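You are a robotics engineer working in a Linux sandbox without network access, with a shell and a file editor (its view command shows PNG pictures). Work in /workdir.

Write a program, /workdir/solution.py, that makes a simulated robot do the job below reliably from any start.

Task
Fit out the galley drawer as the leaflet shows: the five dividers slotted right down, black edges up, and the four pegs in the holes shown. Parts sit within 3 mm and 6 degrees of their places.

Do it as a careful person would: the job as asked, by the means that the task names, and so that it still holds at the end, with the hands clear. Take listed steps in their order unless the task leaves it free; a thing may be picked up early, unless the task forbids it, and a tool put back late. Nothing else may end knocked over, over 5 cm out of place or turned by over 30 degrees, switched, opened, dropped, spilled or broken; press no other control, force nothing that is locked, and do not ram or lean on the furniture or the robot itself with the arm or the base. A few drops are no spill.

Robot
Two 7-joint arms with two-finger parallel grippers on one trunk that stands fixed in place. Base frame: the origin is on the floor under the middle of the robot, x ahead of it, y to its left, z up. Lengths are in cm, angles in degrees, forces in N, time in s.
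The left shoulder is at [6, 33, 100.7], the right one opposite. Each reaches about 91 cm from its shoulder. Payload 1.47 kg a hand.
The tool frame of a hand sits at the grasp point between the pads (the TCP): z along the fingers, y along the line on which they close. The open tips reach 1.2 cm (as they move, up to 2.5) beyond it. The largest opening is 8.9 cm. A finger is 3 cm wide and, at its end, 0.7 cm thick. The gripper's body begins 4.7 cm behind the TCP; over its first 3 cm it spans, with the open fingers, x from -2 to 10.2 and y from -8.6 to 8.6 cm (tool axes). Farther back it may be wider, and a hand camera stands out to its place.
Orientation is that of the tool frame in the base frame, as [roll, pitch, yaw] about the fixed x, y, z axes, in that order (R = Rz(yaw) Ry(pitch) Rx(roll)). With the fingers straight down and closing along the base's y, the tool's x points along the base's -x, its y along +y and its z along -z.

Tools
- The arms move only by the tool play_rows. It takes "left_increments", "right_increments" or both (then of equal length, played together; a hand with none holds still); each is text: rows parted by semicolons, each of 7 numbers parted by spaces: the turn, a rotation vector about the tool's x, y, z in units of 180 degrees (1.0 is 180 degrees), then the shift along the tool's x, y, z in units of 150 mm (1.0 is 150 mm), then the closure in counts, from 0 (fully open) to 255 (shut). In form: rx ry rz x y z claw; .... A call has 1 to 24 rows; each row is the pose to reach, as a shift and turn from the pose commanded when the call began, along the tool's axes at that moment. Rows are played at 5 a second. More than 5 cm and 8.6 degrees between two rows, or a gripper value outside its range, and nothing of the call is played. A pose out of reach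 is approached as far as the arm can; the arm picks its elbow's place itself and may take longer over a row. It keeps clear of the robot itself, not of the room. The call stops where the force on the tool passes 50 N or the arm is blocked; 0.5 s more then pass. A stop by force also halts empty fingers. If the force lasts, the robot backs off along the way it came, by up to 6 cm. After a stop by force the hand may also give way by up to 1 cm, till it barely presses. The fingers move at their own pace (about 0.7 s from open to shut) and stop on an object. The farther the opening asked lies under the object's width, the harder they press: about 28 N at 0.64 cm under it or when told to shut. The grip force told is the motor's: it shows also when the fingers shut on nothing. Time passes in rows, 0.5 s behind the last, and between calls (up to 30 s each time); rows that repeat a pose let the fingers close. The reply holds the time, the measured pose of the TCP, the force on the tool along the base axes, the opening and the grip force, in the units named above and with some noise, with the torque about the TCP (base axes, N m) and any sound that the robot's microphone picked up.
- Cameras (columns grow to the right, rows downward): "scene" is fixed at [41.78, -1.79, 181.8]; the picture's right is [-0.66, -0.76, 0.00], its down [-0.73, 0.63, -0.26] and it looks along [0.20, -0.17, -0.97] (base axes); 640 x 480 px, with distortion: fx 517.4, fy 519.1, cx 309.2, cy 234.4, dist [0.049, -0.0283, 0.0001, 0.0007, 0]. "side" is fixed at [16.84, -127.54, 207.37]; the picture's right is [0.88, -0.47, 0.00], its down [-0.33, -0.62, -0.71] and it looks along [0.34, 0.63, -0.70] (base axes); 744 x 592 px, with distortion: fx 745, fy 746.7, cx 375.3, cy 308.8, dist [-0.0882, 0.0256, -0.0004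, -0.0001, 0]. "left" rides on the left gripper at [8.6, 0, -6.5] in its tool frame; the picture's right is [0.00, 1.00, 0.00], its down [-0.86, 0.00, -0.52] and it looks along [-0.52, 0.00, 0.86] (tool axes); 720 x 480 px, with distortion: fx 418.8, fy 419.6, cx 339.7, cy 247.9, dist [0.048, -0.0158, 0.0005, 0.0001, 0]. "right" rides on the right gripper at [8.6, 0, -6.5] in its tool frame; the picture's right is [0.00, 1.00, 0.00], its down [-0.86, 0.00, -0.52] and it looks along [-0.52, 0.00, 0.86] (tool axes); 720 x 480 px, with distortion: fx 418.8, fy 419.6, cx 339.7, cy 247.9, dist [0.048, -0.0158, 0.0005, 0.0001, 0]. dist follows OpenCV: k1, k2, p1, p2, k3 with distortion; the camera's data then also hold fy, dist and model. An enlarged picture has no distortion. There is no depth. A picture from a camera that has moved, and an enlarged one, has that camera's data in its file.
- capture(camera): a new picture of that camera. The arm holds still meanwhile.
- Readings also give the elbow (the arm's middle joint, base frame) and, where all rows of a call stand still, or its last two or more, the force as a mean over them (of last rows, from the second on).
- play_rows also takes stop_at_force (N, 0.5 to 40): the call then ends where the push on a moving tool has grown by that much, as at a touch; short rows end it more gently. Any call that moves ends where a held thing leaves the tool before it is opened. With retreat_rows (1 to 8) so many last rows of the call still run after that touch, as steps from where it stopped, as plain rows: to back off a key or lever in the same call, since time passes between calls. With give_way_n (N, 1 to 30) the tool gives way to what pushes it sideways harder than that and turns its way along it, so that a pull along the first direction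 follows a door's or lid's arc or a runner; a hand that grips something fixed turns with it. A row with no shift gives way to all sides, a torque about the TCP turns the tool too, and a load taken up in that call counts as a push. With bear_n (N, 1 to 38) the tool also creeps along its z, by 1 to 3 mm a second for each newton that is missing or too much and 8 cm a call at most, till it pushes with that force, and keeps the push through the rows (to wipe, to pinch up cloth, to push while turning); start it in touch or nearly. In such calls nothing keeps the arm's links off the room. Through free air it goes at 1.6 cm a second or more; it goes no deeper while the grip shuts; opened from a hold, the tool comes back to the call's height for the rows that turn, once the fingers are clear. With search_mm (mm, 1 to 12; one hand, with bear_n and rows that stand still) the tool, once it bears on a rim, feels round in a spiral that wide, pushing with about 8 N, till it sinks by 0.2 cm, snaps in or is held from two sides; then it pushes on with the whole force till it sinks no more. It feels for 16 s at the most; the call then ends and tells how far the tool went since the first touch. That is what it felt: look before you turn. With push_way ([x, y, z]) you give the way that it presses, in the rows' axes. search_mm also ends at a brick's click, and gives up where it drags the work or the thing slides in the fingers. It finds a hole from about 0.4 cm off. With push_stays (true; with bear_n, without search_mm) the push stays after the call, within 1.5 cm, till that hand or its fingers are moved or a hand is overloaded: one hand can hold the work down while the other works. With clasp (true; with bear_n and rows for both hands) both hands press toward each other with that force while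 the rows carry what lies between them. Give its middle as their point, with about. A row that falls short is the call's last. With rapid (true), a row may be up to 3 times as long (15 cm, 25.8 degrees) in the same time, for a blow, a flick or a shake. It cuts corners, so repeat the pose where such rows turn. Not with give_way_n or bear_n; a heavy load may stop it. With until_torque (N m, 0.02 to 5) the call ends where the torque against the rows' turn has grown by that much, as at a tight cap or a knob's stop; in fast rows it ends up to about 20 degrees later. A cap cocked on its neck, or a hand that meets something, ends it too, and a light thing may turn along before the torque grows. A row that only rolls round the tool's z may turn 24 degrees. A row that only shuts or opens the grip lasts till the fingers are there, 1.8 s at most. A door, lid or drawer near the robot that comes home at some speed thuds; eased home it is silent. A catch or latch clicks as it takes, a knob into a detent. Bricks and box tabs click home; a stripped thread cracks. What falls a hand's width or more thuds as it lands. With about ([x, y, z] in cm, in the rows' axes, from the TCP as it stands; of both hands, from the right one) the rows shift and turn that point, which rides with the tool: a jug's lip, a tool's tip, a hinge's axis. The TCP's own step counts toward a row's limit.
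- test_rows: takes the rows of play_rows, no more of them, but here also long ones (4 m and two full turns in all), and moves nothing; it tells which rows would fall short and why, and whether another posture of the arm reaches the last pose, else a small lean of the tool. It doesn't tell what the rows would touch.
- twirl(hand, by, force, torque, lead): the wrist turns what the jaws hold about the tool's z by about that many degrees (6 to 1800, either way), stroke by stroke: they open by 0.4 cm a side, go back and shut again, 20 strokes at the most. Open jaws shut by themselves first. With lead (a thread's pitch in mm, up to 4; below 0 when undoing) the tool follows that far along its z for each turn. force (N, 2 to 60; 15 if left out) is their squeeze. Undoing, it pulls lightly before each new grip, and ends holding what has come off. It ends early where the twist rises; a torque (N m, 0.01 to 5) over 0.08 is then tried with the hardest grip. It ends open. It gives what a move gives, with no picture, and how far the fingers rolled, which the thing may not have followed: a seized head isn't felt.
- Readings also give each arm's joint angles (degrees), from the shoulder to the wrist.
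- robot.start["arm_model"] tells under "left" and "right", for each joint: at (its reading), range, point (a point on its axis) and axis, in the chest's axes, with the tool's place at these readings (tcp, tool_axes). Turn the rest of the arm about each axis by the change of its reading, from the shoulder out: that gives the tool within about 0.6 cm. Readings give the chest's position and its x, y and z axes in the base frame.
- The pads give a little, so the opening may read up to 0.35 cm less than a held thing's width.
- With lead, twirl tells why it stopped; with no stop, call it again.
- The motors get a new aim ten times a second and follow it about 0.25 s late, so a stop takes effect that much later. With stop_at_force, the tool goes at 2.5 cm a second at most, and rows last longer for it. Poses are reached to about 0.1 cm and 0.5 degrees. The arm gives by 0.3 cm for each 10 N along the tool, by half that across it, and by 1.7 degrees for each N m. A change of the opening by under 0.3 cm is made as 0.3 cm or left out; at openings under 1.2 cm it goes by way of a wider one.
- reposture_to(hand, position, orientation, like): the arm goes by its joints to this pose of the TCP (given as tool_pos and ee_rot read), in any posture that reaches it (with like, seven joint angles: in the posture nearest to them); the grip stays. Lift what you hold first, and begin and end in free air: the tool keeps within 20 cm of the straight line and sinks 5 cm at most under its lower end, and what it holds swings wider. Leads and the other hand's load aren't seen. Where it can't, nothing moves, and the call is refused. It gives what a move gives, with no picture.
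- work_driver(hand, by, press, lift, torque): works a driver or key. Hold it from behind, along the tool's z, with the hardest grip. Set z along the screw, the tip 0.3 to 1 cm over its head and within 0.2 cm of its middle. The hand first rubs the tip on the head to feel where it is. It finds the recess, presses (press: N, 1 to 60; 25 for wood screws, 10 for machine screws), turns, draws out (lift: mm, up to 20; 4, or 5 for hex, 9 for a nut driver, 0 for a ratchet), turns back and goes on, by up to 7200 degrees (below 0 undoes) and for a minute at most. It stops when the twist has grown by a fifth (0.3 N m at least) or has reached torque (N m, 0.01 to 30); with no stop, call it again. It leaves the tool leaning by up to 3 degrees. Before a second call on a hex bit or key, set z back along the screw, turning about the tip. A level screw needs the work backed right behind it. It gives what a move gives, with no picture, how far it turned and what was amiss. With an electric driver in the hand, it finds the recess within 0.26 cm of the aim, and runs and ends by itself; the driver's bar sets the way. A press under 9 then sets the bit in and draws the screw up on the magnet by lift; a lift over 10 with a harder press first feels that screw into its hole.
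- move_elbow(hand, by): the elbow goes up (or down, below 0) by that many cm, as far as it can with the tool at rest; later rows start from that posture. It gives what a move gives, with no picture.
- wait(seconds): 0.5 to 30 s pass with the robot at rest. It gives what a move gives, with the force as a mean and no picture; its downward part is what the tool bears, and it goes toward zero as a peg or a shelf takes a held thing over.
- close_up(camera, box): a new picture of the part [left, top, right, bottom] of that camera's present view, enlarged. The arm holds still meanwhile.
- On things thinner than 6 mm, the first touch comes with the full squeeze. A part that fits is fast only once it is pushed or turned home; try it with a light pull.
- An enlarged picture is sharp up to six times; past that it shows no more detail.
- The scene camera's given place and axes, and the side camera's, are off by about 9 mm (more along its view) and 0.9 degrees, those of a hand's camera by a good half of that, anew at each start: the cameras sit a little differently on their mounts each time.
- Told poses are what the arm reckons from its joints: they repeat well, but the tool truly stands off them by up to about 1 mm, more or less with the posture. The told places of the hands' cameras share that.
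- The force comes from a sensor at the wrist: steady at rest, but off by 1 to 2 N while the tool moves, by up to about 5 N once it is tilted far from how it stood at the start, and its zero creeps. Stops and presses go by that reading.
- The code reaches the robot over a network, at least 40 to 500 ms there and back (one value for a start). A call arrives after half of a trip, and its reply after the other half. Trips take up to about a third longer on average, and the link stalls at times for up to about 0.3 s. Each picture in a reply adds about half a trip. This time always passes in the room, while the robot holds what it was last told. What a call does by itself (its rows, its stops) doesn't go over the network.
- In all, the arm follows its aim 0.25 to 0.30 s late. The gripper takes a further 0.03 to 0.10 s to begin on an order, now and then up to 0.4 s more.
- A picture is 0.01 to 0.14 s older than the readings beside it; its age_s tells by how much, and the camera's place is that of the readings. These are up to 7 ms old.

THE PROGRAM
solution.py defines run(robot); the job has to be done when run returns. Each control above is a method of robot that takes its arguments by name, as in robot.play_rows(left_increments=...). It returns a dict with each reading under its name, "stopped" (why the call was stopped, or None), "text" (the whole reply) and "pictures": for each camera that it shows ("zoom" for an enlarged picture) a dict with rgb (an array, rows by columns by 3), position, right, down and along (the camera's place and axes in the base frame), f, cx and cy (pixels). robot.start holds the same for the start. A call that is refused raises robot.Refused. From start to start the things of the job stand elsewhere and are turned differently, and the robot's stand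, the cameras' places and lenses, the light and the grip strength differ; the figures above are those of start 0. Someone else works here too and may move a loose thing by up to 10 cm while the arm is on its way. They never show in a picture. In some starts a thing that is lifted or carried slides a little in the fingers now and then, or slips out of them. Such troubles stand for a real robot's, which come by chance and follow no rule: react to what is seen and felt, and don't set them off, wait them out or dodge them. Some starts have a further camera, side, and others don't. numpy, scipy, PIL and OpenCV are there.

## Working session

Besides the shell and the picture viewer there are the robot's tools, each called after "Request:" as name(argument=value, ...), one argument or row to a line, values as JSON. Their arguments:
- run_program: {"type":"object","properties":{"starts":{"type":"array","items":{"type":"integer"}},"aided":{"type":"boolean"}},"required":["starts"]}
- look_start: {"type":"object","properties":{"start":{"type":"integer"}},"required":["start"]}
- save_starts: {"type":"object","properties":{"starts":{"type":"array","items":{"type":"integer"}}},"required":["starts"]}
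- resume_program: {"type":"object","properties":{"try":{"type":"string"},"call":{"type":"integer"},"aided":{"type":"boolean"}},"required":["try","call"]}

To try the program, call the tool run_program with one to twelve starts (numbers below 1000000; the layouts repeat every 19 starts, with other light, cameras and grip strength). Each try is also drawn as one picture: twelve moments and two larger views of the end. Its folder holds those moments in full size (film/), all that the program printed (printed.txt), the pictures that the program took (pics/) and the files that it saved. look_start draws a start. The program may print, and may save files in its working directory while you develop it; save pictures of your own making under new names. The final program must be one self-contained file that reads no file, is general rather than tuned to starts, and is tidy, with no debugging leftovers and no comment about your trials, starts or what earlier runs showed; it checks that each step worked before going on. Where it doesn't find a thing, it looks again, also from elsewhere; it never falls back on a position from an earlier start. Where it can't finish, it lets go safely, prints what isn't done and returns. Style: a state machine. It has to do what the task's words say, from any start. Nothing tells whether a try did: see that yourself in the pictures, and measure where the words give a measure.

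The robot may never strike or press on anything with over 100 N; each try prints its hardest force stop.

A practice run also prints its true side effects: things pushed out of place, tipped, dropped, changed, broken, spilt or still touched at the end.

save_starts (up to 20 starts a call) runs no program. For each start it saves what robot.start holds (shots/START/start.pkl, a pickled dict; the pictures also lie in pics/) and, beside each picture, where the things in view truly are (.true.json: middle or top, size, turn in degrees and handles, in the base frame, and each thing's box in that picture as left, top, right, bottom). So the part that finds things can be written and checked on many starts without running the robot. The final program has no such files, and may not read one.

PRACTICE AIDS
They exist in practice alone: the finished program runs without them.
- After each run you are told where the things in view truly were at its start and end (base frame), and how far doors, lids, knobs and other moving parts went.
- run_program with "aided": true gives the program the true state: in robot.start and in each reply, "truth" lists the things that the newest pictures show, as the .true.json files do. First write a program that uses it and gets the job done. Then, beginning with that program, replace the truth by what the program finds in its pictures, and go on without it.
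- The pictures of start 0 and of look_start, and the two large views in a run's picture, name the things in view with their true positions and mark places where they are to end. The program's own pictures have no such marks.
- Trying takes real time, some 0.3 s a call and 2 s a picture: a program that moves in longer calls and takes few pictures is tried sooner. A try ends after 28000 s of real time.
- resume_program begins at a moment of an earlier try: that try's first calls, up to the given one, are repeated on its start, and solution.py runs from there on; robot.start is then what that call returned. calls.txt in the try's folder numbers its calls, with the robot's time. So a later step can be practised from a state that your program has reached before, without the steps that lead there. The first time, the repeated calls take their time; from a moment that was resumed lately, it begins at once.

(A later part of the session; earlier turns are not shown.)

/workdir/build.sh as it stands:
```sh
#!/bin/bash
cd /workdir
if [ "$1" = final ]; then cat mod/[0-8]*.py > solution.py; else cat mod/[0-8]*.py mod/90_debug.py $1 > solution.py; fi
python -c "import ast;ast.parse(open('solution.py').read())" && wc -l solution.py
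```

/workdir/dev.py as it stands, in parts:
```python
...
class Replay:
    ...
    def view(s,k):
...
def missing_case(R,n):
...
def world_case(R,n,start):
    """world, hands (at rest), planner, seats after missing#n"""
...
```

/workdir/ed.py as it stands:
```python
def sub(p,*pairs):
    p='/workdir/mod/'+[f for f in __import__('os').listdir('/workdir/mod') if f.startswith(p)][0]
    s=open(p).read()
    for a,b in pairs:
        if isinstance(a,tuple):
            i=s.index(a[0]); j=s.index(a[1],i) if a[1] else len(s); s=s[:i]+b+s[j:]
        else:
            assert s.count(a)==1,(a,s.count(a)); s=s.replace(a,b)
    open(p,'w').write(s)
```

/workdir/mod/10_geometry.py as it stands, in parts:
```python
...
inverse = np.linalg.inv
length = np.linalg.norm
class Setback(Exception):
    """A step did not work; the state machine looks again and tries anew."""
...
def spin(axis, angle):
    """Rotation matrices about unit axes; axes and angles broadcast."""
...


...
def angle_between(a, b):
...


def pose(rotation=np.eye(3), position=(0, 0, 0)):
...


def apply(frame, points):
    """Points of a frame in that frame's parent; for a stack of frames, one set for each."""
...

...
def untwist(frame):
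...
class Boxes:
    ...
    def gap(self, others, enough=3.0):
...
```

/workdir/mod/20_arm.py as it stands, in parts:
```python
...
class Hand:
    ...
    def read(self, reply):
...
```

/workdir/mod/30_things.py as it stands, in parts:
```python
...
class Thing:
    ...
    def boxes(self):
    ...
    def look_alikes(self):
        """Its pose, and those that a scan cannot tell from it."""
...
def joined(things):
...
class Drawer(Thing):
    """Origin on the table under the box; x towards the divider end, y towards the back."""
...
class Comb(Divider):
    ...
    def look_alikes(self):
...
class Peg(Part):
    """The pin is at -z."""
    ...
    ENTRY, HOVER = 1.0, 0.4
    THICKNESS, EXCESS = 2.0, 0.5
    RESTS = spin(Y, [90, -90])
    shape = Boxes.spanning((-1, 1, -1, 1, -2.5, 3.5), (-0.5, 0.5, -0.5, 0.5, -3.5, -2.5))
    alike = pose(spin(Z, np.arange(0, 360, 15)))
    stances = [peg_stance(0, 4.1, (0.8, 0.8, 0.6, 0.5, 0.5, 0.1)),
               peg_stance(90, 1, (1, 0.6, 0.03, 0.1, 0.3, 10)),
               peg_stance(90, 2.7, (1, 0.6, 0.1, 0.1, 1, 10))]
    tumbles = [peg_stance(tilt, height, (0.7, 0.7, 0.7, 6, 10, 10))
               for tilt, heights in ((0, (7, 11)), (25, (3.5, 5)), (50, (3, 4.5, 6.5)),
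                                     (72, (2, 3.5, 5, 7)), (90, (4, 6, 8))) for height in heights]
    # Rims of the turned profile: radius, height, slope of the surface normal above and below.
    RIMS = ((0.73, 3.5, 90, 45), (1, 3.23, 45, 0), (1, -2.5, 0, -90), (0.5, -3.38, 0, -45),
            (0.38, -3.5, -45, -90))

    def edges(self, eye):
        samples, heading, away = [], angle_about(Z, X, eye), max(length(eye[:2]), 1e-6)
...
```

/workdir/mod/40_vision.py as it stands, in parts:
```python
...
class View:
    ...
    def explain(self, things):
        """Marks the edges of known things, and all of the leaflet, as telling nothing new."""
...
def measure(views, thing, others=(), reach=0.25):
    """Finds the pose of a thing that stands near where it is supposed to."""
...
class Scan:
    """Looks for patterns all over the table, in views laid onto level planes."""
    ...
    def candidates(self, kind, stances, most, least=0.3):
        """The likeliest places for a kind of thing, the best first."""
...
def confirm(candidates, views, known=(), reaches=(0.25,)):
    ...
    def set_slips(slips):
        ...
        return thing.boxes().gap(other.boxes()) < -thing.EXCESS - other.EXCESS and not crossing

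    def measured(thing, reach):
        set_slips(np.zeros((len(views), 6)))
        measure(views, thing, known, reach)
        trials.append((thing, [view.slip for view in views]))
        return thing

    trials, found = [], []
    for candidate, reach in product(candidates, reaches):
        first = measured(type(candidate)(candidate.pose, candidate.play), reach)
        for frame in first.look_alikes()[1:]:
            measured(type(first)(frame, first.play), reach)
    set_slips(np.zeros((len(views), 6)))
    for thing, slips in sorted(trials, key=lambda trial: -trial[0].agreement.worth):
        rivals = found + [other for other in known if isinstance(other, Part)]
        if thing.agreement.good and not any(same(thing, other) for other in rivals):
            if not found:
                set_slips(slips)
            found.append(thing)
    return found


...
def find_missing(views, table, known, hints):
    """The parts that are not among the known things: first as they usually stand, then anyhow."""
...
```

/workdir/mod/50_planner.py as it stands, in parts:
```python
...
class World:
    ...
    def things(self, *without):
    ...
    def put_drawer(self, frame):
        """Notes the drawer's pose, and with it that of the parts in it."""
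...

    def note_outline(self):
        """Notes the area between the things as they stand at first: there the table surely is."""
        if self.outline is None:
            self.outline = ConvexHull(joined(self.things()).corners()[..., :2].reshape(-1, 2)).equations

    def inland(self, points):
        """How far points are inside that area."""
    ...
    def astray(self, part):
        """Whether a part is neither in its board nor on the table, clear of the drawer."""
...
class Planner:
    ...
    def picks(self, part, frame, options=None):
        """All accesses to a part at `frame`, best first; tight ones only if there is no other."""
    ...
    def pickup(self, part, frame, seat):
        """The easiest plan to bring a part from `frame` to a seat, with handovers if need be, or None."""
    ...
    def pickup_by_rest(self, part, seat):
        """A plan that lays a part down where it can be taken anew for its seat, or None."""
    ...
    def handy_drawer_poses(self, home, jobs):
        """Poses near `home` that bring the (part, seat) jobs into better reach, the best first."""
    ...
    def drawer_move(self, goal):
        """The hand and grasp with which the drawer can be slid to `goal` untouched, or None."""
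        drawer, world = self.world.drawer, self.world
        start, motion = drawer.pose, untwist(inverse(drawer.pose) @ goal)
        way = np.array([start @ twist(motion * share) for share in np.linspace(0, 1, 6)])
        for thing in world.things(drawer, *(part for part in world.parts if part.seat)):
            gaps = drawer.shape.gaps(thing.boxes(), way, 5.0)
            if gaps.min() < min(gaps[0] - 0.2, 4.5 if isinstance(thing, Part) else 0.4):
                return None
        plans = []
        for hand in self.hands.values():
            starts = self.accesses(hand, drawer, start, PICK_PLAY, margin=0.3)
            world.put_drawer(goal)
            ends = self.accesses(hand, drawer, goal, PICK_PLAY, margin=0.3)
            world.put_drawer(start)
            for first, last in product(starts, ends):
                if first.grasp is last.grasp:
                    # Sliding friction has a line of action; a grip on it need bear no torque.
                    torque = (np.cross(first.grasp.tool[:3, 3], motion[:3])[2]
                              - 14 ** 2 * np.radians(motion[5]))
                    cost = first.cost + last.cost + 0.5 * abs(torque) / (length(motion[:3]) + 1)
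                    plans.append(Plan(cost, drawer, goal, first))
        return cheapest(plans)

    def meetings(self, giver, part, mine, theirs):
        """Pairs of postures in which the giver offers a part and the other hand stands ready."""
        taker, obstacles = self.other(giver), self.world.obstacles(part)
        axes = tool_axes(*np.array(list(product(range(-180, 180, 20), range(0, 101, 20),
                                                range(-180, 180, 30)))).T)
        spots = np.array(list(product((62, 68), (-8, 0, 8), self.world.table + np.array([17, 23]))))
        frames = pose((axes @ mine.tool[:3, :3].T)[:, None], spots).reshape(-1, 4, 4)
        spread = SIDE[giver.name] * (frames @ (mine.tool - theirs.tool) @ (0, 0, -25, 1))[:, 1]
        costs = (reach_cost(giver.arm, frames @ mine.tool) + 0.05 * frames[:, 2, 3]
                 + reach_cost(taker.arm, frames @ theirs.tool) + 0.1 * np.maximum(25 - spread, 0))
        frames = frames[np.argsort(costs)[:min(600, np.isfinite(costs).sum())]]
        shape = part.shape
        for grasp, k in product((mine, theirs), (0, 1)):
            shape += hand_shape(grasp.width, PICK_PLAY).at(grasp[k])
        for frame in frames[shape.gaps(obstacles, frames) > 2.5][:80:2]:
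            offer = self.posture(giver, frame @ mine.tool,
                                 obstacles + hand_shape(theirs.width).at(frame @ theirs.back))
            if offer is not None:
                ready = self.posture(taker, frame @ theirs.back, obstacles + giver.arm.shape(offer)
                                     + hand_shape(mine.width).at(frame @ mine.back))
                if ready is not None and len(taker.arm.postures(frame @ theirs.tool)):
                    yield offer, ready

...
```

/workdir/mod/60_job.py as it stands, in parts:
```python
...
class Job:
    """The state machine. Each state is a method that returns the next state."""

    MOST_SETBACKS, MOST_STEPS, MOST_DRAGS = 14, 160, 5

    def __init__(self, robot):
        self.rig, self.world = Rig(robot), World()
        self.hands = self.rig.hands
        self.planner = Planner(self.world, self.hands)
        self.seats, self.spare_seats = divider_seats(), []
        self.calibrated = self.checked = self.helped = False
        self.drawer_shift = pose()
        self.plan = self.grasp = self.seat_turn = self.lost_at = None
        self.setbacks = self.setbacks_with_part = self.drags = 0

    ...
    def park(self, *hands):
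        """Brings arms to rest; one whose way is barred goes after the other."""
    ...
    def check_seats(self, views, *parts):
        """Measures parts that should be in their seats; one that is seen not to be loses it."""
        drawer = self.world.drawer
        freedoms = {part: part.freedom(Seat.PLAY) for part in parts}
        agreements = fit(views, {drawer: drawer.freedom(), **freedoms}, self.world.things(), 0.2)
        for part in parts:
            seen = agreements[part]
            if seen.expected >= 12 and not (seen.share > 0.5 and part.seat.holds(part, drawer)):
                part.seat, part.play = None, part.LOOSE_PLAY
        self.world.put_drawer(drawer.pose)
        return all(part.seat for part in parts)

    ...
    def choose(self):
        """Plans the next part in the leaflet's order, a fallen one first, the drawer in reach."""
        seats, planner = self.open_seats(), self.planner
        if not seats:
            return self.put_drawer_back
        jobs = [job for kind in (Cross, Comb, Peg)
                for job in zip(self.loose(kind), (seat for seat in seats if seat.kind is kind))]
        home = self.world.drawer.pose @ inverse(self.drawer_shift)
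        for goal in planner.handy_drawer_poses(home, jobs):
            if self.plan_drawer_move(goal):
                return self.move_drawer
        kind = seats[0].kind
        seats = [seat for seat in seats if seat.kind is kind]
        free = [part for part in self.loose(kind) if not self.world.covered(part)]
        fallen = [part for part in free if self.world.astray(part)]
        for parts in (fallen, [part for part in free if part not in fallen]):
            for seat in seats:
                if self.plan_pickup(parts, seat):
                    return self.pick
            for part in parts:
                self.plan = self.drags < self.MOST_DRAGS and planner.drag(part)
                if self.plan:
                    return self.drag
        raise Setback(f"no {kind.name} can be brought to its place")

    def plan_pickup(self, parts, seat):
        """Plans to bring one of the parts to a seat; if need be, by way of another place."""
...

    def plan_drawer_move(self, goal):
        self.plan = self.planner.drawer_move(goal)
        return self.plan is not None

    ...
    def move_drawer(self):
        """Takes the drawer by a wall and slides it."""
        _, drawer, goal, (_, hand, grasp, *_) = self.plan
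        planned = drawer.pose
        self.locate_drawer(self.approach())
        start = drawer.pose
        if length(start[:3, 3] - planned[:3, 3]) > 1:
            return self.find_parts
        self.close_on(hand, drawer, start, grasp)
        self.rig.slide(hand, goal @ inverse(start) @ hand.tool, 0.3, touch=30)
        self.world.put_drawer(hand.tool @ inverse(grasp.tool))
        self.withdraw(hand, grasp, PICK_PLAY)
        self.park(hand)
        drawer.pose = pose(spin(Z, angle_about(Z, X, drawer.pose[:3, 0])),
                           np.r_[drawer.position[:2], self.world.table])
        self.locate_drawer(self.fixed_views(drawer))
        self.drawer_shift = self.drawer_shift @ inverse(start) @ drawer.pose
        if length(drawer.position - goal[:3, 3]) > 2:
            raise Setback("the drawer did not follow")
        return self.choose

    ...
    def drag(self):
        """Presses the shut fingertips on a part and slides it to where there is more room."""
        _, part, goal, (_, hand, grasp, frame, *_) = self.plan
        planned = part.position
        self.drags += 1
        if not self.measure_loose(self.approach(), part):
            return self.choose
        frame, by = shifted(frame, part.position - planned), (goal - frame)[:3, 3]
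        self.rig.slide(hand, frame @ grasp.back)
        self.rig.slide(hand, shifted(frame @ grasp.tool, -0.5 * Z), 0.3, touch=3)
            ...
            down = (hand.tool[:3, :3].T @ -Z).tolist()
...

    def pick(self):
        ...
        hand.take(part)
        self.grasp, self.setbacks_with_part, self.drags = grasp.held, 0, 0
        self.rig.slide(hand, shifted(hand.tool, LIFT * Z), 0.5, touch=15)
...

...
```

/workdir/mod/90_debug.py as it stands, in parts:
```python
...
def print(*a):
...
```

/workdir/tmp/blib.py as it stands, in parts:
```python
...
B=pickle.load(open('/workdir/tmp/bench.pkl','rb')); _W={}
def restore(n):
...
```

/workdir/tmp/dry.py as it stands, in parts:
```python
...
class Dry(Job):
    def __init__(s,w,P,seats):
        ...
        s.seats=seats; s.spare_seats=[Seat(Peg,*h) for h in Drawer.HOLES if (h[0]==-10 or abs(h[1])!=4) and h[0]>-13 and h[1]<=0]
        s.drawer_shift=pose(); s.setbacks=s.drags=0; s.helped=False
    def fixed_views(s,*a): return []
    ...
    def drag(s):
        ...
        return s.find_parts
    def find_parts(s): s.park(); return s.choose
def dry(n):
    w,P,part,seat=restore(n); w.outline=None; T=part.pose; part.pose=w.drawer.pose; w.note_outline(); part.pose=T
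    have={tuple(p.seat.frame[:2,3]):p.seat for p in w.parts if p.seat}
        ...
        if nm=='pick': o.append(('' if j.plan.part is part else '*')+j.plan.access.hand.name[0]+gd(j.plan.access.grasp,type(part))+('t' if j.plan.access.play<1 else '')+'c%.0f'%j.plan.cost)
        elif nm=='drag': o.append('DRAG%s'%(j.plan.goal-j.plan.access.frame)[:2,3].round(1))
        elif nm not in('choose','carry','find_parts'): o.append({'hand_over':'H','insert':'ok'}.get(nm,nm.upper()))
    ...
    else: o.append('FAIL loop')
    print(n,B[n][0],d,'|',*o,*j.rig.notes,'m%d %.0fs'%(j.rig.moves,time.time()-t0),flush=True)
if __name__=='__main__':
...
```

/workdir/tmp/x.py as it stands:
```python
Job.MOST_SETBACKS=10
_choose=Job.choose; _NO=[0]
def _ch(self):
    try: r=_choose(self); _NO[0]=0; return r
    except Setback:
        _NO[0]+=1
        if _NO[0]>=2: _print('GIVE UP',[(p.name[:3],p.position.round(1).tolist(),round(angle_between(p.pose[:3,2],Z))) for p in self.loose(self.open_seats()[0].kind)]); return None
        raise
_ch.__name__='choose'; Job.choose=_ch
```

```bash
cd /workdir && cat > tmp/v4.py <<'E'
exec(open('/workdir/dev.py').read())
for n in (73,76,79,82,92,95,98,101):
    R=Replay(19,24); views,table,known,hints,found=missing_case(R,n); c=np.array((75.6,10.0,79.0))
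    known+=found
    for v in views: v.explain(known)
    scan=Scan(views,table,joined(known))
    C=[p for p in scan.candidates(Peg,Peg.tumbles,8) if length(p.position-c)<4]
    for p in C:
      for play in (p.play,(0.7,0.7,0.7,15,15,15)):
        q=Peg(p.pose,play); o=[]
        for k in range(4):
            for v in views: v.slip=np.zeros(6)
            a=measure(views,q,known); o.append('%.2f/%.0f'%(a.share,angle_between(q.pose[:3,2],(-.41,.28,-.87)))); q.pose=q.look_alikes()[1]
        print(n,p.position,p.pose[:3,2],play[3],*o)
E
python tmp/v4.py
```

```text
73 [76.    9.6  78.97] [-0.4   0.14  0.91] 6 0.46/149 0.92/0 0.85/179 0.94/0
73 [76.    9.6  78.97] [-0.4   0.14  0.91] 15 0.86/179 0.94/0 0.87/180 0.87/0
76 [76.    9.6  78.97] [-0.4   0.14  0.91] 6 0.34/146 0.59/1 0.78/180 0.93/0
76 [76.    9.6  78.97] [-0.4   0.14  0.91] 15 0.82/179 0.94/0 0.81/179 0.92/0
79 [76.    9.6  78.97] [-0.4   0.14  0.91] 6 0.25/126 0.37/58 0.41/112 0.42/69
79 [76.    9.6  78.97] [-0.4   0.14  0.91] 15 0.35/126 0.37/12 0.83/180 0.93/0
82 [76.    9.6  78.97] [-0.4   0.14  0.91] 6 0.37/126 0.38/21 0.84/180 0.93/0
82 [76.    9.6  78.97] [-0.4   0.14  0.91] 15 0.34/126 0.45/7 0.83/180 0.93/0
92 [76.    9.6  78.97] [-0.32  0.27  0.91] 6 0.40/164 0.94/0 0.88/179 0.92/0
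92 [76.    9.6  78.97] [-0.32  0.27  0.91] 15 0.45/138 0.90/0 0.89/180 0.94/0
95 [76.    9.6  78.97] [-0.32  0.27  0.91] 6 0.40/145 0.42/18 0.88/179 0.93/0
95 [76.    9.6  78.97] [-0.32  0.27  0.91] 15 0.42/142 0.89/0 0.86/179 0.93/0
98 [76.    9.6  80.97] [0. 0. 1.] 6 0.58/180 0.94/0 0.85/179 0.93/0
98 [76.    9.6  80.97] [0. 0. 1.] 15 0.70/180 0.94/0 0.89/180 0.94/0
101 [76.    9.6  80.97] [0. 0. 1.] 6 0.54/180 0.94/0 0.86/180 0.92/0
101 [76.    9.6  80.97] [0. 0. 1.] 15 0.66/179 0.94/0 0.88/179 0.84/0
```

```bash
cd /workdir && cat > tmp/e1.py <<'E'
from ed import sub
sub('40',(('''    def measured(thing, reach):''','    set_slips(np.zeros((len(views), 6)))\n    for thing, slips'),
'''    trials, found = [], []
    for candidate, reach in product(candidates, reaches):
        # Measured, then turned end for end and measured again, for as long as that helps.
        frame, best = candidate.pose, 0.3
        for turn in range(5):
            set_slips(np.zeros((len(views), 6)))
            thing = type(candidate)(frame, candidate.play)
            share = measure(views, thing, known, reach).share
            trials.append((thing, [view.slip for view in views]))
            if len(thing.look_alikes()) == 1 or turn and share < best:
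                break
            frame, best = thing.look_alikes()[1], max(best, share)
'''))
sub('30',('(0.7, 0.7, 0.7, 6, 10, 10)','(0.7, 0.7, 0.7, 14, 14, 14)'))
E
PYTHONPATH=. python tmp/e1.py && cat > tmp/v4.py <<'E'
exec(open('/workdir/dev.py').read())
import time
for n in (73,76,79,82,92,95,98,101):
    R=Replay(19,24); views,table,known,hints,found=missing_case(R,n); t=time.time()
    r=find_missing(views,table,known,hints); print(n,[(p.position,p.pose[:3,2],round(p.agreement.share,2)) for p in r],'%.0fs'%(time.time()-t))
w,hands,pl,seats=world_case(R,92,24); w.parts+=r; w.note_outline()
print(len(pl.picks(r[0],r[0].pose)), pl.pickup(r[0],r[0].pose,seats[0]) is not None, pl.pickup_by_rest(r[0],seats[0]) is not None)
E
python tmp/v4.py
```

```text
73 [(array([ 65.27, -31.01,  75.02]), array([ 0.01, -1.  , -0.  ]), np.float64(0.8)), (array([75.6 ,  9.93, 79.06]), array([-0.41,  0.28, -0.87]), np.float64(0.85))] 19s
76 [(array([ 65.29, -31.  ,  75.06]), array([ 0.01, -1.  ,  0.  ]), np.float64(0.82)), (array([75.59,  9.93, 79.05]), array([-0.41,  0.28, -0.87]), np.float64(0.93))] 27s
79 [(array([ 65.27, -31.  ,  75.06]), array([ 0.01, -1.  ,  0.  ]), np.float64(0.82)), (array([75.6 ,  9.94, 79.03]), array([-0.41,  0.28, -0.87]), np.float64(0.93))] 42s
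82 [(array([ 65.27, -30.99,  75.08]), array([ 0.02, -1.  , -0.01]), np.float64(0.84)), (array([75.6 ,  9.93, 79.04]), array([-0.41,  0.28, -0.87]), np.float64(0.93))] 55s
92 [(array([75.58,  9.93, 79.06]), array([-0.41,  0.28, -0.87]), np.float64(0.92))] 13s
95 [(array([75.59,  9.94, 79.04]), array([-0.41,  0.28, -0.87]), np.float64(0.93))] 21s
98 [(array([75.59,  9.94, 79.01]), array([-0.41,  0.28, -0.87]), np.float64(0.94))] 27s
101 [(array([75.59,  9.94, 79.01]), array([-0.41,  0.28, -0.87]), np.float64(0.94))] 31s
0 False False
```

```bash
cd /workdir && cat > tmp/e1.py <<'E'
from ed import sub
sub('50',('''    def note_outline(self):''','''    def riders(self):
        """The parts in or on the drawer."""
        into = inverse(self.drawer.pose)
        return [part for part in self.parts if (abs(apply(into, part.position)[:2]) < Drawer.OUTER).all()]

    def slide_drawer(self, frame):
        """Notes a move of the drawer, with all that rides in it."""
        for part in self.riders():
            part.pose = frame @ inverse(self.drawer.pose) @ part.pose
        self.drawer.pose = frame

    def note_outline(self):'''),
('world.things(drawer, *(part for part in world.parts if part.seat)):','world.things(drawer, *world.riders()):'),
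('''            world.put_drawer(goal)
''','''            world.slide_drawer(goal)
'''),
('''            world.put_drawer(start)
''','''            world.slide_drawer(start)
'''),
('''    def meetings(self''','''    def drawer_moves(self):
        """Plans to slide the drawer a little way off, on the table, the shortest first."""
        start = self.world.drawer.pose
        goals = [pose(spin(Z, turn) @ start[:3, :3], start[:3, 3] + (x, y, 0))
                 for turn, x, y in product((0, 20, -20), (0, -3, -6), (0, 4, -4)) if x or y]
        goals = [goal for goal in goals if self.world.inland(goal[:3, 3]) > 5.5]
        goals.sort(key=lambda goal: length(untwist(inverse(start) @ goal) * (1, 1, 1, 0, 0, 0.25)))
        return list(islice(filter(None, map(self.drawer_move, goals)), 12))

    def meetings(self'''))
sub('60',('''        for goal in planner.handy_drawer_poses(home, jobs):
''','''        for goal in [] if self.shoves else planner.handy_drawer_poses(home, jobs):
'''),
(('''            for part in parts:
                self.plan = self.drags''','''        raise Setback(f"no {kind.name} can'''),
'''            for part in parts if self.shoves < self.MOST_SHOVES else ():
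                self.plan = planner.drag(part)
                if self.plan or self.plan_room(part, seats[0]):
                    self.shoves += 1
                    return self.drag if self.plan.part is part else self.move_drawer
'''),
('''    def plan_drawer_move(self, goal):''','''    def plan_room(self, part, seat):
        """Plans to slide the drawer so that a part in it or beside it can be taken, or else dragged."""
        start = self.world.drawer.pose
        if part.boxes().gap(self.world.drawer.boxes(), 9) < 8:
            for dragging, move in product((False, True), self.planner.drawer_moves()):
                self.world.slide_drawer(move.goal)
                helps = self.planner.drag(part) if dragging else self.plan_pickup([part], seat)
                self.world.slide_drawer(start)
                if helps:
                    self.plan, self.lost_at = move, part.position
                    return True
        return False

    def plan_drawer_move(self, goal):'''),
('MOST_STEPS, MOST_DRAGS = 14, 160, 5','MOST_STEPS, MOST_SHOVES = 14, 160, 6'),
('self.setbacks_with_part = self.drags = 0','self.setbacks_with_part = self.shoves = 0'),
('        self.drags += 1\n',''),
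('self.setbacks_with_part, self.drags = grasp.held','self.setbacks_with_part, self.shoves = grasp.held'),
('self.world.put_drawer(hand.tool @ inverse(grasp.tool))','self.world.slide_drawer(hand.tool @ inverse(grasp.tool))'),
('''            raise Setback("the drawer did not follow")
        return self.choose''','''            raise Setback("the drawer did not follow")
        return self.choose if self.lost_at is None else self.find_parts'''))
E
PYTHONPATH=. python tmp/e1.py && sed -i 's/s.setbacks=s.drags=0/s.setbacks=s.shoves=0/' tmp/dry.py && python - <<'E'
s=open('/workdir/tmp/dry.py').read()
s=s.replace("    def find_parts(s): s.park()","    def move_drawer(s): s.world.slide_drawer(s.plan.goal); return s.choose\n    def find_parts(s): s.park()")
s=s.replace("        elif nm=='drag':","        elif nm=='move_drawer': o.append('ROOM%s'%untwist(j.plan.goal@inverse(pose(w.drawer.pose[:3,:3]))@pose(position=-w.drawer.position*0))[5:].round(0)+str((j.plan.goal-w.drawer.pose)[:2,3].round()))\n        elif nm=='drag':")
s=s.replace("def dry(n):\n    w,P,part,seat=restore(n);","def dry(n,case=None):\n    w,P,part,seat=case or restore(n);")
s=s.replace("print(n,B[n][0],d","print(n,'' if case else B[n][0],d")
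open('/workdir/tmp/dry.py','w').write(s)
E
cat > tmp/v6.py <<'E'
__name__='x'; exec(open('/workdir/tmp/dry.py').read())
for st,n in ((31,29),(31,44),(35,107),(38,57),(38,67),(24,92)):
    R=Replay(19,st); w,hands,pl,seats=world_case(R,n,st)
    if st==24: w.parts+=find_missing(*missing_case(R,n)[:4])
    p=[p for p in w.parts if not p.seat and type(p) is seats[0].kind and w.astray(p)][0]
    dry(st,(w,pl,p,seats[0]))
dry(30)
E
time python tmp/v6.py
```

```text
31  comb table [70.1 -8.5 77.2] t27 ax[ 1.  -0.1  0.1] | ROOM[0.][0. 4.] lS1c6 ok m5 12s
31  comb table [70.1 -8.5 77.2] t26 ax[ 1.  -0.1  0.1] | ROOM[0.][0. 4.] lS1c6 ok m5 11s
35  peg drawer [76.2 -2.  76.7] t89 ax[ 1.  -0.3  0. ] | ROOM[0.][-3.  0.] lL2tc6 H SET_DOWN lL2c10 H ok m12 27s
38  peg drawer [81.1  4.5 76.5] t90 ax[-0.3 -0.9  0. ] | ROOM[-0.][-3.  0.] DRAG[-1.  -2.8] ROOM[20.][-3.  0.] lL7tc9 H SET_DOWN *rUc2 ok lL2c5 ok m17 125s
38  peg drawer [81.   4.5 76.5] t89 ax[-0.3 -0.9  0. ] | ROOM[-0.][-3.  0.] DRAG[-1.  -2.8] ROOM[20.][-3.  0.] lL7tc10 H SET_DOWN lL2c5 ok m12 112s
24  peg drawer [75.6  9.9 79.1] t150 ax[-0.4  0.3 -0.9] | ROOM[-20.][-3.  0.] rL1tc14 H ok m8 13s
30 5 peg drawer [68.5 -2.3 77.8] t58 ax[-0.6  0.6  0.5] | *rUc2 ok *rUc3 ok FAIL no peg can be brought to its place m9 130s
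real	7m26.819s
user	13m1.212s
sys	0m9.048s
```

```bash
cd /workdir && ./build.sh tmp/x.py
```

```text
2528 solution.py
```

Request:
run_program(
  starts=[39,40,41,42,43,44,45,46,47,48,49,50],
)

```text
start 39: the program ran to its end; ended at 1005 s after 621 calls; force stops 0; side effects: none; picture: runs/020_start39/film.png
truly, at the start (base frame, cm): galley drawer middle [71.5, 12.1, 77.9], turned -90.0 degrees; cross divider middle [73.5, 47.4, 76.9], turned -12.0 degrees; cross divider middle [72.5, 42.5, 76.9], turned -12.0 degrees; cross divider middle [71.4, 37.7, 76.9], turned -12.0 degrees; comb divider middle [72.0, -13.0, 76.9], turned 0.0 degrees; comb divider middle [72.0, -18.0, 76.9], turned 0.0 degrees; bowl peg middle [56.3, -18.9, 77.5], turned -137.0 degrees; bowl peg middle [70.1, -33.2, 77.5], turned -102.0 degrees; bowl peg middle [66.0, -31.8, 77.5], turned -90.0 degrees; bowl peg middle [88.8, -24.5, 77.5], turned 8.0 degrees
truly, at the end (base frame, cm): galley drawer middle [70.0, 12.1, 77.9], turned -91.0 degrees; cross divider middle [71.0, 14.1, 78.1], turned -2.0 degrees; cross divider middle [70.9, 8.1, 78.1], turned -2.0 degrees; cross divider middle [70.8, 2.1, 78.1], turned -2.0 degrees; comb divider middle [67.2, 5.8, 78.1], turned -91.0 degrees; comb divider middle [74.5, 5.6, 78.1], turned -91.0 degrees; bowl peg middle [75.3, 25.5, 78.1], turned -14.0 degrees; bowl peg middle [67.2, 18.7, 78.1], turned -179.0 degrees; bowl peg middle [75.1, 18.5, 78.1], turned -16.0 degrees; bowl peg middle [67.3, 25.7, 78.1], turned 97.0 degrees
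295s pick: cross slip
721s carry: peg slip
END t=1005 cpu=136 setbacks=2 open=0

start 40: the program ran to its end; ended at 1590 s after 729 calls; force stops 0; side effects: none; picture: runs/020_start40/film.png
truly, at the start (base frame, cm): galley drawer middle [72.3, 9.8, 77.9], turned -87.0 degrees; cross divider middle [66.6, 47.6, 76.9], turned 5.0 degrees; cross divider middle [67.1, 42.6, 76.9], turned 5.0 degrees; cross divider middle [67.5, 37.7, 76.9], turned 5.0 degrees; comb divider middle [72.0, -13.0, 76.9], turned 0.0 degrees; comb divider middle [72.0, -18.0, 76.9], turned 0.0 degrees; bowl peg middle [60.6, -30.1, 77.5], turned -108.0 degrees; bowl peg middle [72.1, -33.0, 77.5], turned -38.0 degrees; bowl peg middle [75.0, -24.3, 78.3], turned -90.0 degrees; bowl peg middle [88.3, -25.1, 75.0], turned -92.0 degrees; parts board middle [72.0, -18.5, 74.9], turned -90.0 degrees
truly, at the end (base frame, cm): galley drawer middle [65.3, 8.1, 77.9], turned -90.0 degrees; cross divider middle [66.4, 4.1, 78.1], turned 0.0 degrees; cross divider middle [66.4, 10.1, 78.1], turned 0.0 degrees; cross divider middle [66.4, -1.9, 78.1], turned 0.0 degrees; comb divider middle [70.0, 1.8, 78.1], turned -90.0 degrees; comb divider middle [62.8, 1.7, 78.1], turned -90.0 degrees; bowl peg middle [58.8, -5.4, 76.6], turned 129.0 degrees; bowl peg middle [70.3, 21.7, 78.1], turned 40.0 degrees; bowl peg middle [70.3, 14.7, 78.1], turned -26.0 degrees; bowl peg middle [62.3, 21.6, 78.1], turned -79.0 degrees; parts board middle [68.9, 41.7, 74.9], turned -84.0 degrees
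225s carry: cross slip
792s carry: peg slip
986s hand_over: left hand did not get hold of peg
1013s hand_over: peg is not seen in fingers
1031s hand_over: peg is not seen in fingers
1052s set_down: hand caught on something as it drew back
1500s choose: no peg can be brought to its place
GIVE UP [('peg', [59.6, -4.7, 76.5], 88)]
END t=1590 cpu=514 setbacks=8 open=1

start 41: the program ran to its end; ended at 770 s after 478 calls; force stops 0; side effects: none; picture: runs/020_start41/film.png
truly, at the start (base frame, cm): galley drawer middle [72.9, 5.8, 77.9], turned -93.0 degrees; cross divider middle [75.2, 42.6, 76.9], turned 13.0 degrees; cross divider middle [76.3, 37.7, 76.9], turned 13.0 degrees; cross divider middle [77.4, 32.8, 76.9], turned 13.0 degrees; comb divider middle [73.9, -17.3, 76.9], turned 2.0 degrees; comb divider middle [74.0, -22.3, 76.9], turned 2.0 degrees; bowl peg middle [60.6, -38.7, 77.5], turned 99.0 degrees; bowl peg middle [68.7, -34.6, 77.5], turned 67.0 degrees; bowl peg middle [76.1, -35.3, 77.5], turned -95.0 degrees; bowl peg middle [80.1, -40.6, 77.5], turned 25.0 degrees; parts board middle [74.0, -22.8, 74.9], turned -88.0 degrees
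truly, at the end (base frame, cm): galley drawer middle [71.1, 6.1, 77.9], turned -92.0 degrees; cross divider middle [71.7, -3.9, 78.1], turned -2.0 degrees; cross divider middle [71.9, 2.1, 78.1], turned -2.0 degrees; cross divider middle [72.2, 8.1, 78.1], turned -2.0 degrees; comb divider middle [68.2, -0.1, 78.1], turned -92.0 degrees; comb divider middle [75.4, -0.5, 78.1], turned -92.0 degrees; bowl peg middle [76.7, 19.4, 78.1], turned 173.0 degrees; bowl peg middle [76.4, 12.4, 78.1], turned 124.0 degrees; bowl peg middle [68.7, 19.7, 78.1], turned -8.0 degrees; bowl peg middle [68.4, 12.7, 78.1], turned 113.0 degrees
END t=770 cpu=89 setbacks=0 open=0

start 42: the program ran to its end; ended at 743 s after 475 calls; force stops 0; side effects: none; picture: runs/020_start42/film.png
truly, at the start (base frame, cm): galley drawer middle [68.6, 6.2, 77.9], turned -84.0 degrees; cross divider middle [74.4, 40.7, 76.9], turned -3.0 degrees; cross divider middle [74.1, 35.7, 76.9], turned -3.0 degrees; cross divider middle [73.9, 30.7, 76.9], turned -3.0 degrees; comb divider middle [72.0, -18.0, 76.9], turned 0.0 degrees; comb divider middle [72.0, -23.0, 76.9], turned 0.0 degrees; bowl peg middle [69.4, -43.1, 77.5], turned 146.0 degrees; bowl peg middle [55.8, -24.0, 77.5], turned -137.0 degrees; bowl peg middle [88.9, -27.2, 77.5], turned 24.0 degrees; bowl peg middle [80.6, -39.8, 77.5], turned -65.0 degrees; parts board middle [74.1, 35.7, 74.9], turned -93.0 degrees
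truly, at the end (base frame, cm): galley drawer middle [67.2, 5.8, 77.9], turned -84.0 degrees; cross divider middle [68.1, 7.9, 78.1], turned 6.0 degrees; cross divider middle [68.7, 1.9, 78.1], turned 6.0 degrees; cross divider middle [69.3, -4.1, 78.1], turned 6.0 degrees; comb divider middle [65.4, -0.9, 78.1], turned -84.0 degrees; comb divider middle [72.6, 0.0, 78.1], turned -84.0 degrees; bowl peg middle [71.5, 12.8, 78.1], turned -117.0 degrees; bowl peg middle [70.7, 19.8, 78.1], turned -55.0 degrees; bowl peg middle [63.5, 11.9, 78.1], turned 121.0 degrees; bowl peg middle [62.8, 18.9, 78.1], turned 32.0 degrees
END t=743 cpu=88 setbacks=0 open=0

start 43: the program ran to its end; ended at 818 s after 477 calls; force stops 0; side effects: none; picture: runs/020_start43/film.png
truly, at the start (base frame, cm): galley drawer middle [73.1, 10.7, 77.9], turned -84.0 degrees; cross divider middle [74.7, 44.2, 76.9], turned -1.0 degrees; cross divider middle [74.7, 39.2, 76.9], turned -1.0 degrees; cross divider middle [74.6, 34.2, 76.9], turned -1.0 degrees; comb divider middle [72.0, -13.0, 76.9], turned 0.0 degrees; comb divider middle [72.0, -18.0, 76.9], turned 0.0 degrees; bowl peg middle [56.5, -15.6, 77.5], turned 46.0 degrees; bowl peg middle [65.2, -30.9, 75.0], turned -179.0 degrees; bowl peg middle [69.9, -30.9, 77.5], turned -139.0 degrees; bowl peg middle [90.7, -24.6, 77.5], turned -167.0 degrees
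truly, at the end (base frame, cm): galley drawer middle [71.8, 10.5, 77.9], turned -85.0 degrees; cross divider middle [72.8, 12.6, 78.1], turned 5.0 degrees; cross divider middle [73.3, 6.6, 78.1], turned 5.0 degrees; cross divider middle [73.7, 0.7, 78.1], turned 5.0 degrees; comb divider middle [77.0, 4.6, 78.1], turned -85.0 degrees; comb divider middle [69.9, 3.9, 78.1], turned -85.0 degrees; bowl peg middle [75.6, 24.4, 78.1], turned 6.0 degrees; bowl peg middle [68.3, 16.7, 78.1], turned -29.0 degrees; bowl peg middle [76.3, 17.5, 78.1], turned -74.0 degrees; bowl peg middle [67.7, 23.7, 78.1], turned -72.0 degrees
END t=818 cpu=91 setbacks=0 open=0

start 44: the program ran to its end; ended at 888 s after 471 calls; force stops 0; side effects: none; picture: runs/020_start44/film.png
truly, at the start (base frame, cm): galley drawer middle [70.6, 10.3, 77.9], turned -84.0 degrees; cross divider middle [74.2, 48.1, 76.9], turned -15.0 degrees; cross divider middle [72.9, 43.3, 76.9], turned -15.0 degrees; cross divider middle [71.6, 38.4, 76.9], turned -15.0 degrees; comb divider middle [72.0, -13.0, 76.9], turned 0.0 degrees; comb divider middle [72.0, -18.0, 76.9], turned 0.0 degrees; bowl peg middle [56.2, -26.3, 77.5], turned 4.0 degrees; bowl peg middle [65.6, -33.6, 77.5], turned -154.0 degrees; bowl peg middle [86.3, -32.0, 77.5], turned -63.0 degrees; bowl peg middle [91.9, -17.9, 77.5], turned -143.0 degrees; parts board middle [72.0, -18.5, 74.9], turned -90.0 degrees
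truly, at the end (base frame, cm): galley drawer middle [69.2, 10.4, 77.9], turned -86.0 degrees; cross divider middle [70.1, 12.5, 78.1], turned 4.0 degrees; cross divider middle [70.5, 6.5, 78.1], turned 4.0 degrees; cross divider middle [71.0, 0.5, 78.1], turned 4.0 degrees; comb divider middle [67.1, 3.9, 78.1], turned -86.0 degrees; comb divider middle [74.3, 4.4, 78.1], turned -86.0 degrees; bowl peg middle [73.1, 24.3, 78.1], turned 145.0 degrees; bowl peg middle [73.7, 17.3, 78.1], turned -74.0 degrees; bowl peg middle [65.2, 23.7, 78.1], turned 32.0 degrees; bowl peg middle [65.7, 16.7, 78.1], turned -63.0 degrees
END t=887 cpu=90 setbacks=0 open=0

start 45: the program ran to its end; ended at 829 s after 492 calls; force stops 0; side effects: none; picture: runs/020_start45/film.png
truly, at the start (base frame, cm): galley drawer middle [67.9, 11.0, 77.9], turned -88.0 degrees; cross divider middle [75.9, 48.5, 76.9], turned -28.0 degrees; cross divider middle [73.6, 44.1, 76.9], turned -28.0 degrees; cross divider middle [71.2, 39.7, 76.9], turned -28.0 degrees; comb divider middle [72.0, -13.0, 76.9], turned 0.0 degrees; comb divider middle [72.0, -18.0, 76.9], turned 0.0 degrees; bowl peg middle [57.5, -25.0, 77.5], turned 13.0 degrees; bowl peg middle [66.9, -31.4, 77.5], turned -54.0 degrees; bowl peg middle [83.3, -34.8, 77.5], turned 134.0 degrees; bowl peg middle [79.3, -29.0, 77.5], turned 4.0 degrees
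truly, at the end (base frame, cm): galley drawer middle [66.7, 10.8, 77.9], turned -88.0 degrees; cross divider middle [67.7, 12.8, 78.1], turned 2.0 degrees; cross divider middle [67.9, 6.8, 78.1], turned 2.0 degrees; cross divider middle [68.1, 0.8, 78.1], turned 2.0 degrees; comb divider middle [64.3, 4.3, 78.1], turned -88.0 degrees; comb divider middle [71.6, 4.6, 78.1], turned -88.0 degrees; bowl peg middle [71.2, 24.5, 78.1], turned 90.0 degrees; bowl peg middle [71.5, 17.5, 78.1], turned 23.0 degrees; bowl peg middle [63.5, 17.2, 78.1], turned -133.0 degrees; bowl peg middle [63.2, 24.2, 78.1], turned 100.0 degrees
END t=828 cpu=87 setbacks=0 open=0

start 46: the program ran to its end; ended at 955 s after 620 calls; force stops 0; side effects: none; picture: runs/020_start46/film.png
truly, at the start (base frame, cm): galley drawer middle [70.9, -0.4, 77.9], turned -87.0 degrees; cross divider middle [75.0, 38.4, 76.9], turned -3.0 degrees; cross divider middle [74.8, 33.4, 76.9], turned -3.0 degrees; cross divider middle [74.6, 28.5, 76.9], turned -3.0 degrees; comb divider middle [72.0, -23.0, 76.9], turned 0.0 degrees; comb divider middle [72.0, -28.0, 76.9], turned 0.0 degrees; bowl peg middle [56.3, -26.0, 77.5], turned -164.0 degrees; bowl peg middle [65.7, -40.3, 77.5], turned -49.0 degrees; bowl peg middle [75.1, -39.9, 77.5], turned 96.0 degrees; bowl peg middle [92.6, -31.4, 77.5], turned -63.0 degrees; parts board middle [72.0, -28.5, 74.9], turned -90.0 degrees
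truly, at the end (base frame, cm): galley drawer middle [69.5, -0.6, 77.9], turned -88.0 degrees; cross divider middle [70.9, -10.5, 78.1], turned 2.0 degrees; cross divider middle [70.7, -4.5, 78.1], turned 2.0 degrees; cross divider middle [70.5, 1.4, 78.1], turned 2.0 degrees; comb divider middle [67.3, -7.1, 78.1], turned -88.0 degrees; comb divider middle [74.4, -6.8, 78.1], turned -88.0 degrees; bowl peg middle [74.0, 13.1, 78.1], turned -87.0 degrees; bowl peg middle [74.3, 6.2, 78.1], turned 13.0 degrees; bowl peg middle [65.9, 12.8, 78.1], turned -171.0 degrees; bowl peg middle [66.3, 5.8, 78.1], turned 119.0 degrees
359s pick: comb slip
778s carry: peg slip
END t=955 cpu=124 setbacks=2 open=0

start 47: the program ran to its end; ended at 998 s after 609 calls; force stops 0; side effects: none; picture: runs/020_start47/film.png
truly, at the start (base frame, cm): galley drawer middle [67.8, -2.7, 77.9], turned -91.0 degrees; cross divider middle [70.3, 33.3, 76.9], turned 16.0 degrees; cross divider middle [71.7, 28.5, 76.9], turned 16.0 degrees; cross divider middle [73.0, 23.7, 76.9], turned 16.0 degrees; comb divider middle [69.8, -29.5, 76.9], turned -9.0 degrees; comb divider middle [69.0, -34.5, 76.9], turned -9.0 degrees; bowl peg middle [77.3, -50.9, 77.5], turned 48.0 degrees; bowl peg middle [65.1, -40.2, 78.3], turned -99.0 degrees; bowl peg middle [69.5, -47.9, 75.0], turned 171.0 degrees; bowl peg middle [85.1, -29.8, 77.5], turned 46.0 degrees; parts board middle [71.7, 28.5, 74.9], turned -74.0 degrees
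truly, at the end (base frame, cm): galley drawer middle [67.8, -2.7, 77.9], turned -91.0 degrees; cross divider middle [68.8, -6.7, 78.1], turned -1.0 degrees; cross divider middle [68.7, -12.7, 78.1], turned -1.0 degrees; cross divider middle [68.9, -0.7, 78.1], turned -1.0 degrees; comb divider middle [72.4, -9.1, 78.1], turned -91.0 degrees; comb divider middle [65.2, -9.1, 78.1], turned -91.0 degrees; bowl peg middle [72.9, 3.8, 78.1], turned 122.0 degrees; bowl peg middle [73.0, 10.8, 78.1], turned -34.0 degrees; bowl peg middle [64.9, 3.8, 78.1], turned 160.0 degrees; bowl peg middle [65.0, 10.9, 78.1], turned 135.0 degrees; parts board middle [68.9, -35.0, 74.9], turned -99.0 degrees
157s pick: cross slip
664s insert: peg slip
END t=998 cpu=133 setbacks=2 open=0

start 48: the program ran to its end; ended at 796 s after 493 calls; force stops 0; side effects: none; picture: runs/020_start48/film.png
truly, at the start (base frame, cm): galley drawer middle [73.6, -5.3, 77.9], turned -7.0 degrees; cross divider middle [68.0, 27.8, 76.9], turned -1.0 degrees; cross divider middle [68.0, 22.8, 76.9], turned -1.0 degrees; cross divider middle [67.9, 17.8, 76.9], turned -1.0 degrees; comb divider middle [73.6, -27.6, 76.9], turned -7.0 degrees; comb divider middle [73.0, -32.6, 76.9], turned -7.0 degrees; bowl peg middle [61.6, -47.4, 77.5], turned 81.0 degrees; bowl peg middle [68.9, -53.5, 77.5], turned -21.0 degrees; bowl peg middle [74.9, -50.3, 77.5], turned 21.0 degrees; bowl peg middle [92.1, -43.4, 77.5], turned -148.0 degrees; parts board middle [68.0, 22.8, 74.9], turned -91.0 degrees
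truly, at the end (base frame, cm): galley drawer middle [72.1, -5.3, 77.9], turned -4.0 degrees; cross divider middle [82.1, -5.0, 78.1], turned -94.0 degrees; cross divider middle [76.1, -4.6, 78.1], turned -94.0 degrees; cross divider middle [70.1, -4.1, 78.1], turned -94.0 degrees; comb divider middle [78.2, -8.4, 78.1], turned -4.0 degrees; comb divider middle [78.8, -1.1, 78.1], turned -4.0 degrees; bowl peg middle [59.0, 0.8, 78.1], turned 92.0 degrees; bowl peg middle [66.0, 0.2, 78.1], turned -10.0 degrees; bowl peg middle [58.4, -7.2, 78.1], turned 32.0 degrees; bowl peg middle [65.4, -7.7, 78.1], turned -152.0 degrees
END t=795 cpu=91 setbacks=0 open=0

start 49: the program ran to its end; ended at 971 s after 560 calls; force stops 0; side effects: none; picture: runs/020_start49/film.png
truly, at the start (base frame, cm): galley drawer middle [73.2, -5.2, 77.9], turned -87.0 degrees; cross divider middle [70.4, 32.5, 76.9], turned 2.0 degrees; cross divider middle [70.6, 27.5, 76.9], turned 2.0 degrees; cross divider middle [70.8, 22.5, 76.9], turned 2.0 degrees; comb divider middle [72.0, -28.0, 76.9], turned 0.0 degrees; comb divider middle [72.0, -33.0, 76.9], turned 0.0 degrees; bowl peg middle [55.4, -34.6, 77.5], turned 95.0 degrees; bowl peg middle [71.1, -44.8, 77.5], turned -168.0 degrees; bowl peg middle [76.2, -48.3, 77.5], turned -99.0 degrees; bowl peg middle [89.3, -34.6, 77.5], turned 107.0 degrees; parts board middle [72.0, -33.5, 74.9], turned -90.0 degrees; parts board middle [70.6, 27.5, 74.9], turned -88.0 degrees
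truly, at the end (base frame, cm): galley drawer middle [71.6, -5.5, 77.9], turned -87.0 degrees; cross divider middle [73.2, -15.4, 78.1], turned 3.0 degrees; cross divider middle [72.6, -3.4, 78.1], turned 3.0 degrees; cross divider middle [72.9, -9.4, 78.1], turned 3.0 degrees; comb divider middle [69.4, -12.0, 78.1], turned -87.0 degrees; comb divider middle [76.6, -11.6, 78.1], turned -87.0 degrees; bowl peg middle [76.0, 8.3, 78.1], turned -168.0 degrees; bowl peg middle [76.3, 1.3, 78.1], turned -90.0 degrees; bowl peg middle [68.0, 7.8, 78.1], turned 12.0 degrees; bowl peg middle [68.3, 0.9, 78.1], turned -163.0 degrees
201s carry: cross slip
END t=970 cpu=121 setbacks=1 open=0

start 50: the program ran to its end; ended at 768 s after 463 calls; force stops 0; side effects: none; picture: runs/020_start50/film.png
truly, at the start (base frame, cm): galley drawer middle [73.5, 10.6, 77.9], turned -95.0 degrees; cross divider middle [75.8, 48.2, 76.9], turned -14.0 degrees; cross divider middle [74.6, 43.3, 76.9], turned -14.0 degrees; cross divider middle [73.3, 38.5, 76.9], turned -14.0 degrees; comb divider middle [72.0, -13.0, 76.9], turned 0.0 degrees; comb divider middle [72.0, -18.0, 76.9], turned 0.0 degrees; bowl peg middle [60.2, -37.2, 77.5], turned 104.0 degrees; bowl peg middle [55.4, -22.6, 77.5], turned -126.0 degrees; bowl peg middle [71.1, -37.2, 77.5], turned -95.0 degrees; bowl peg middle [88.2, -29.4, 77.5], turned -141.0 degrees; parts board middle [74.6, 43.3, 74.9], turned -104.0 degrees; parts board middle [72.0, -18.5, 74.9], turned -90.0 degrees
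truly, at the end (base frame, cm): galley drawer middle [72.1, 10.8, 77.9], turned -95.0 degrees; cross divider middle [73.3, 12.7, 78.1], turned -5.0 degrees; cross divider middle [72.8, 6.7, 78.1], turned -5.0 degrees; cross divider middle [72.3, 0.8, 78.1], turned -5.0 degrees; comb divider middle [76.1, 4.0, 78.1], turned -95.0 degrees; comb divider middle [69.0, 4.7, 78.1], turned -95.0 degrees; bowl peg middle [77.6, 16.9, 78.1], turned 159.0 degrees; bowl peg middle [78.2, 23.9, 78.1], turned -176.0 degrees; bowl peg middle [70.3, 24.5, 78.1], turned -10.0 degrees; bowl peg middle [69.7, 17.6, 78.1], turned -72.0 degrees
END t=767 cpu=89 setbacks=0 open=0
```

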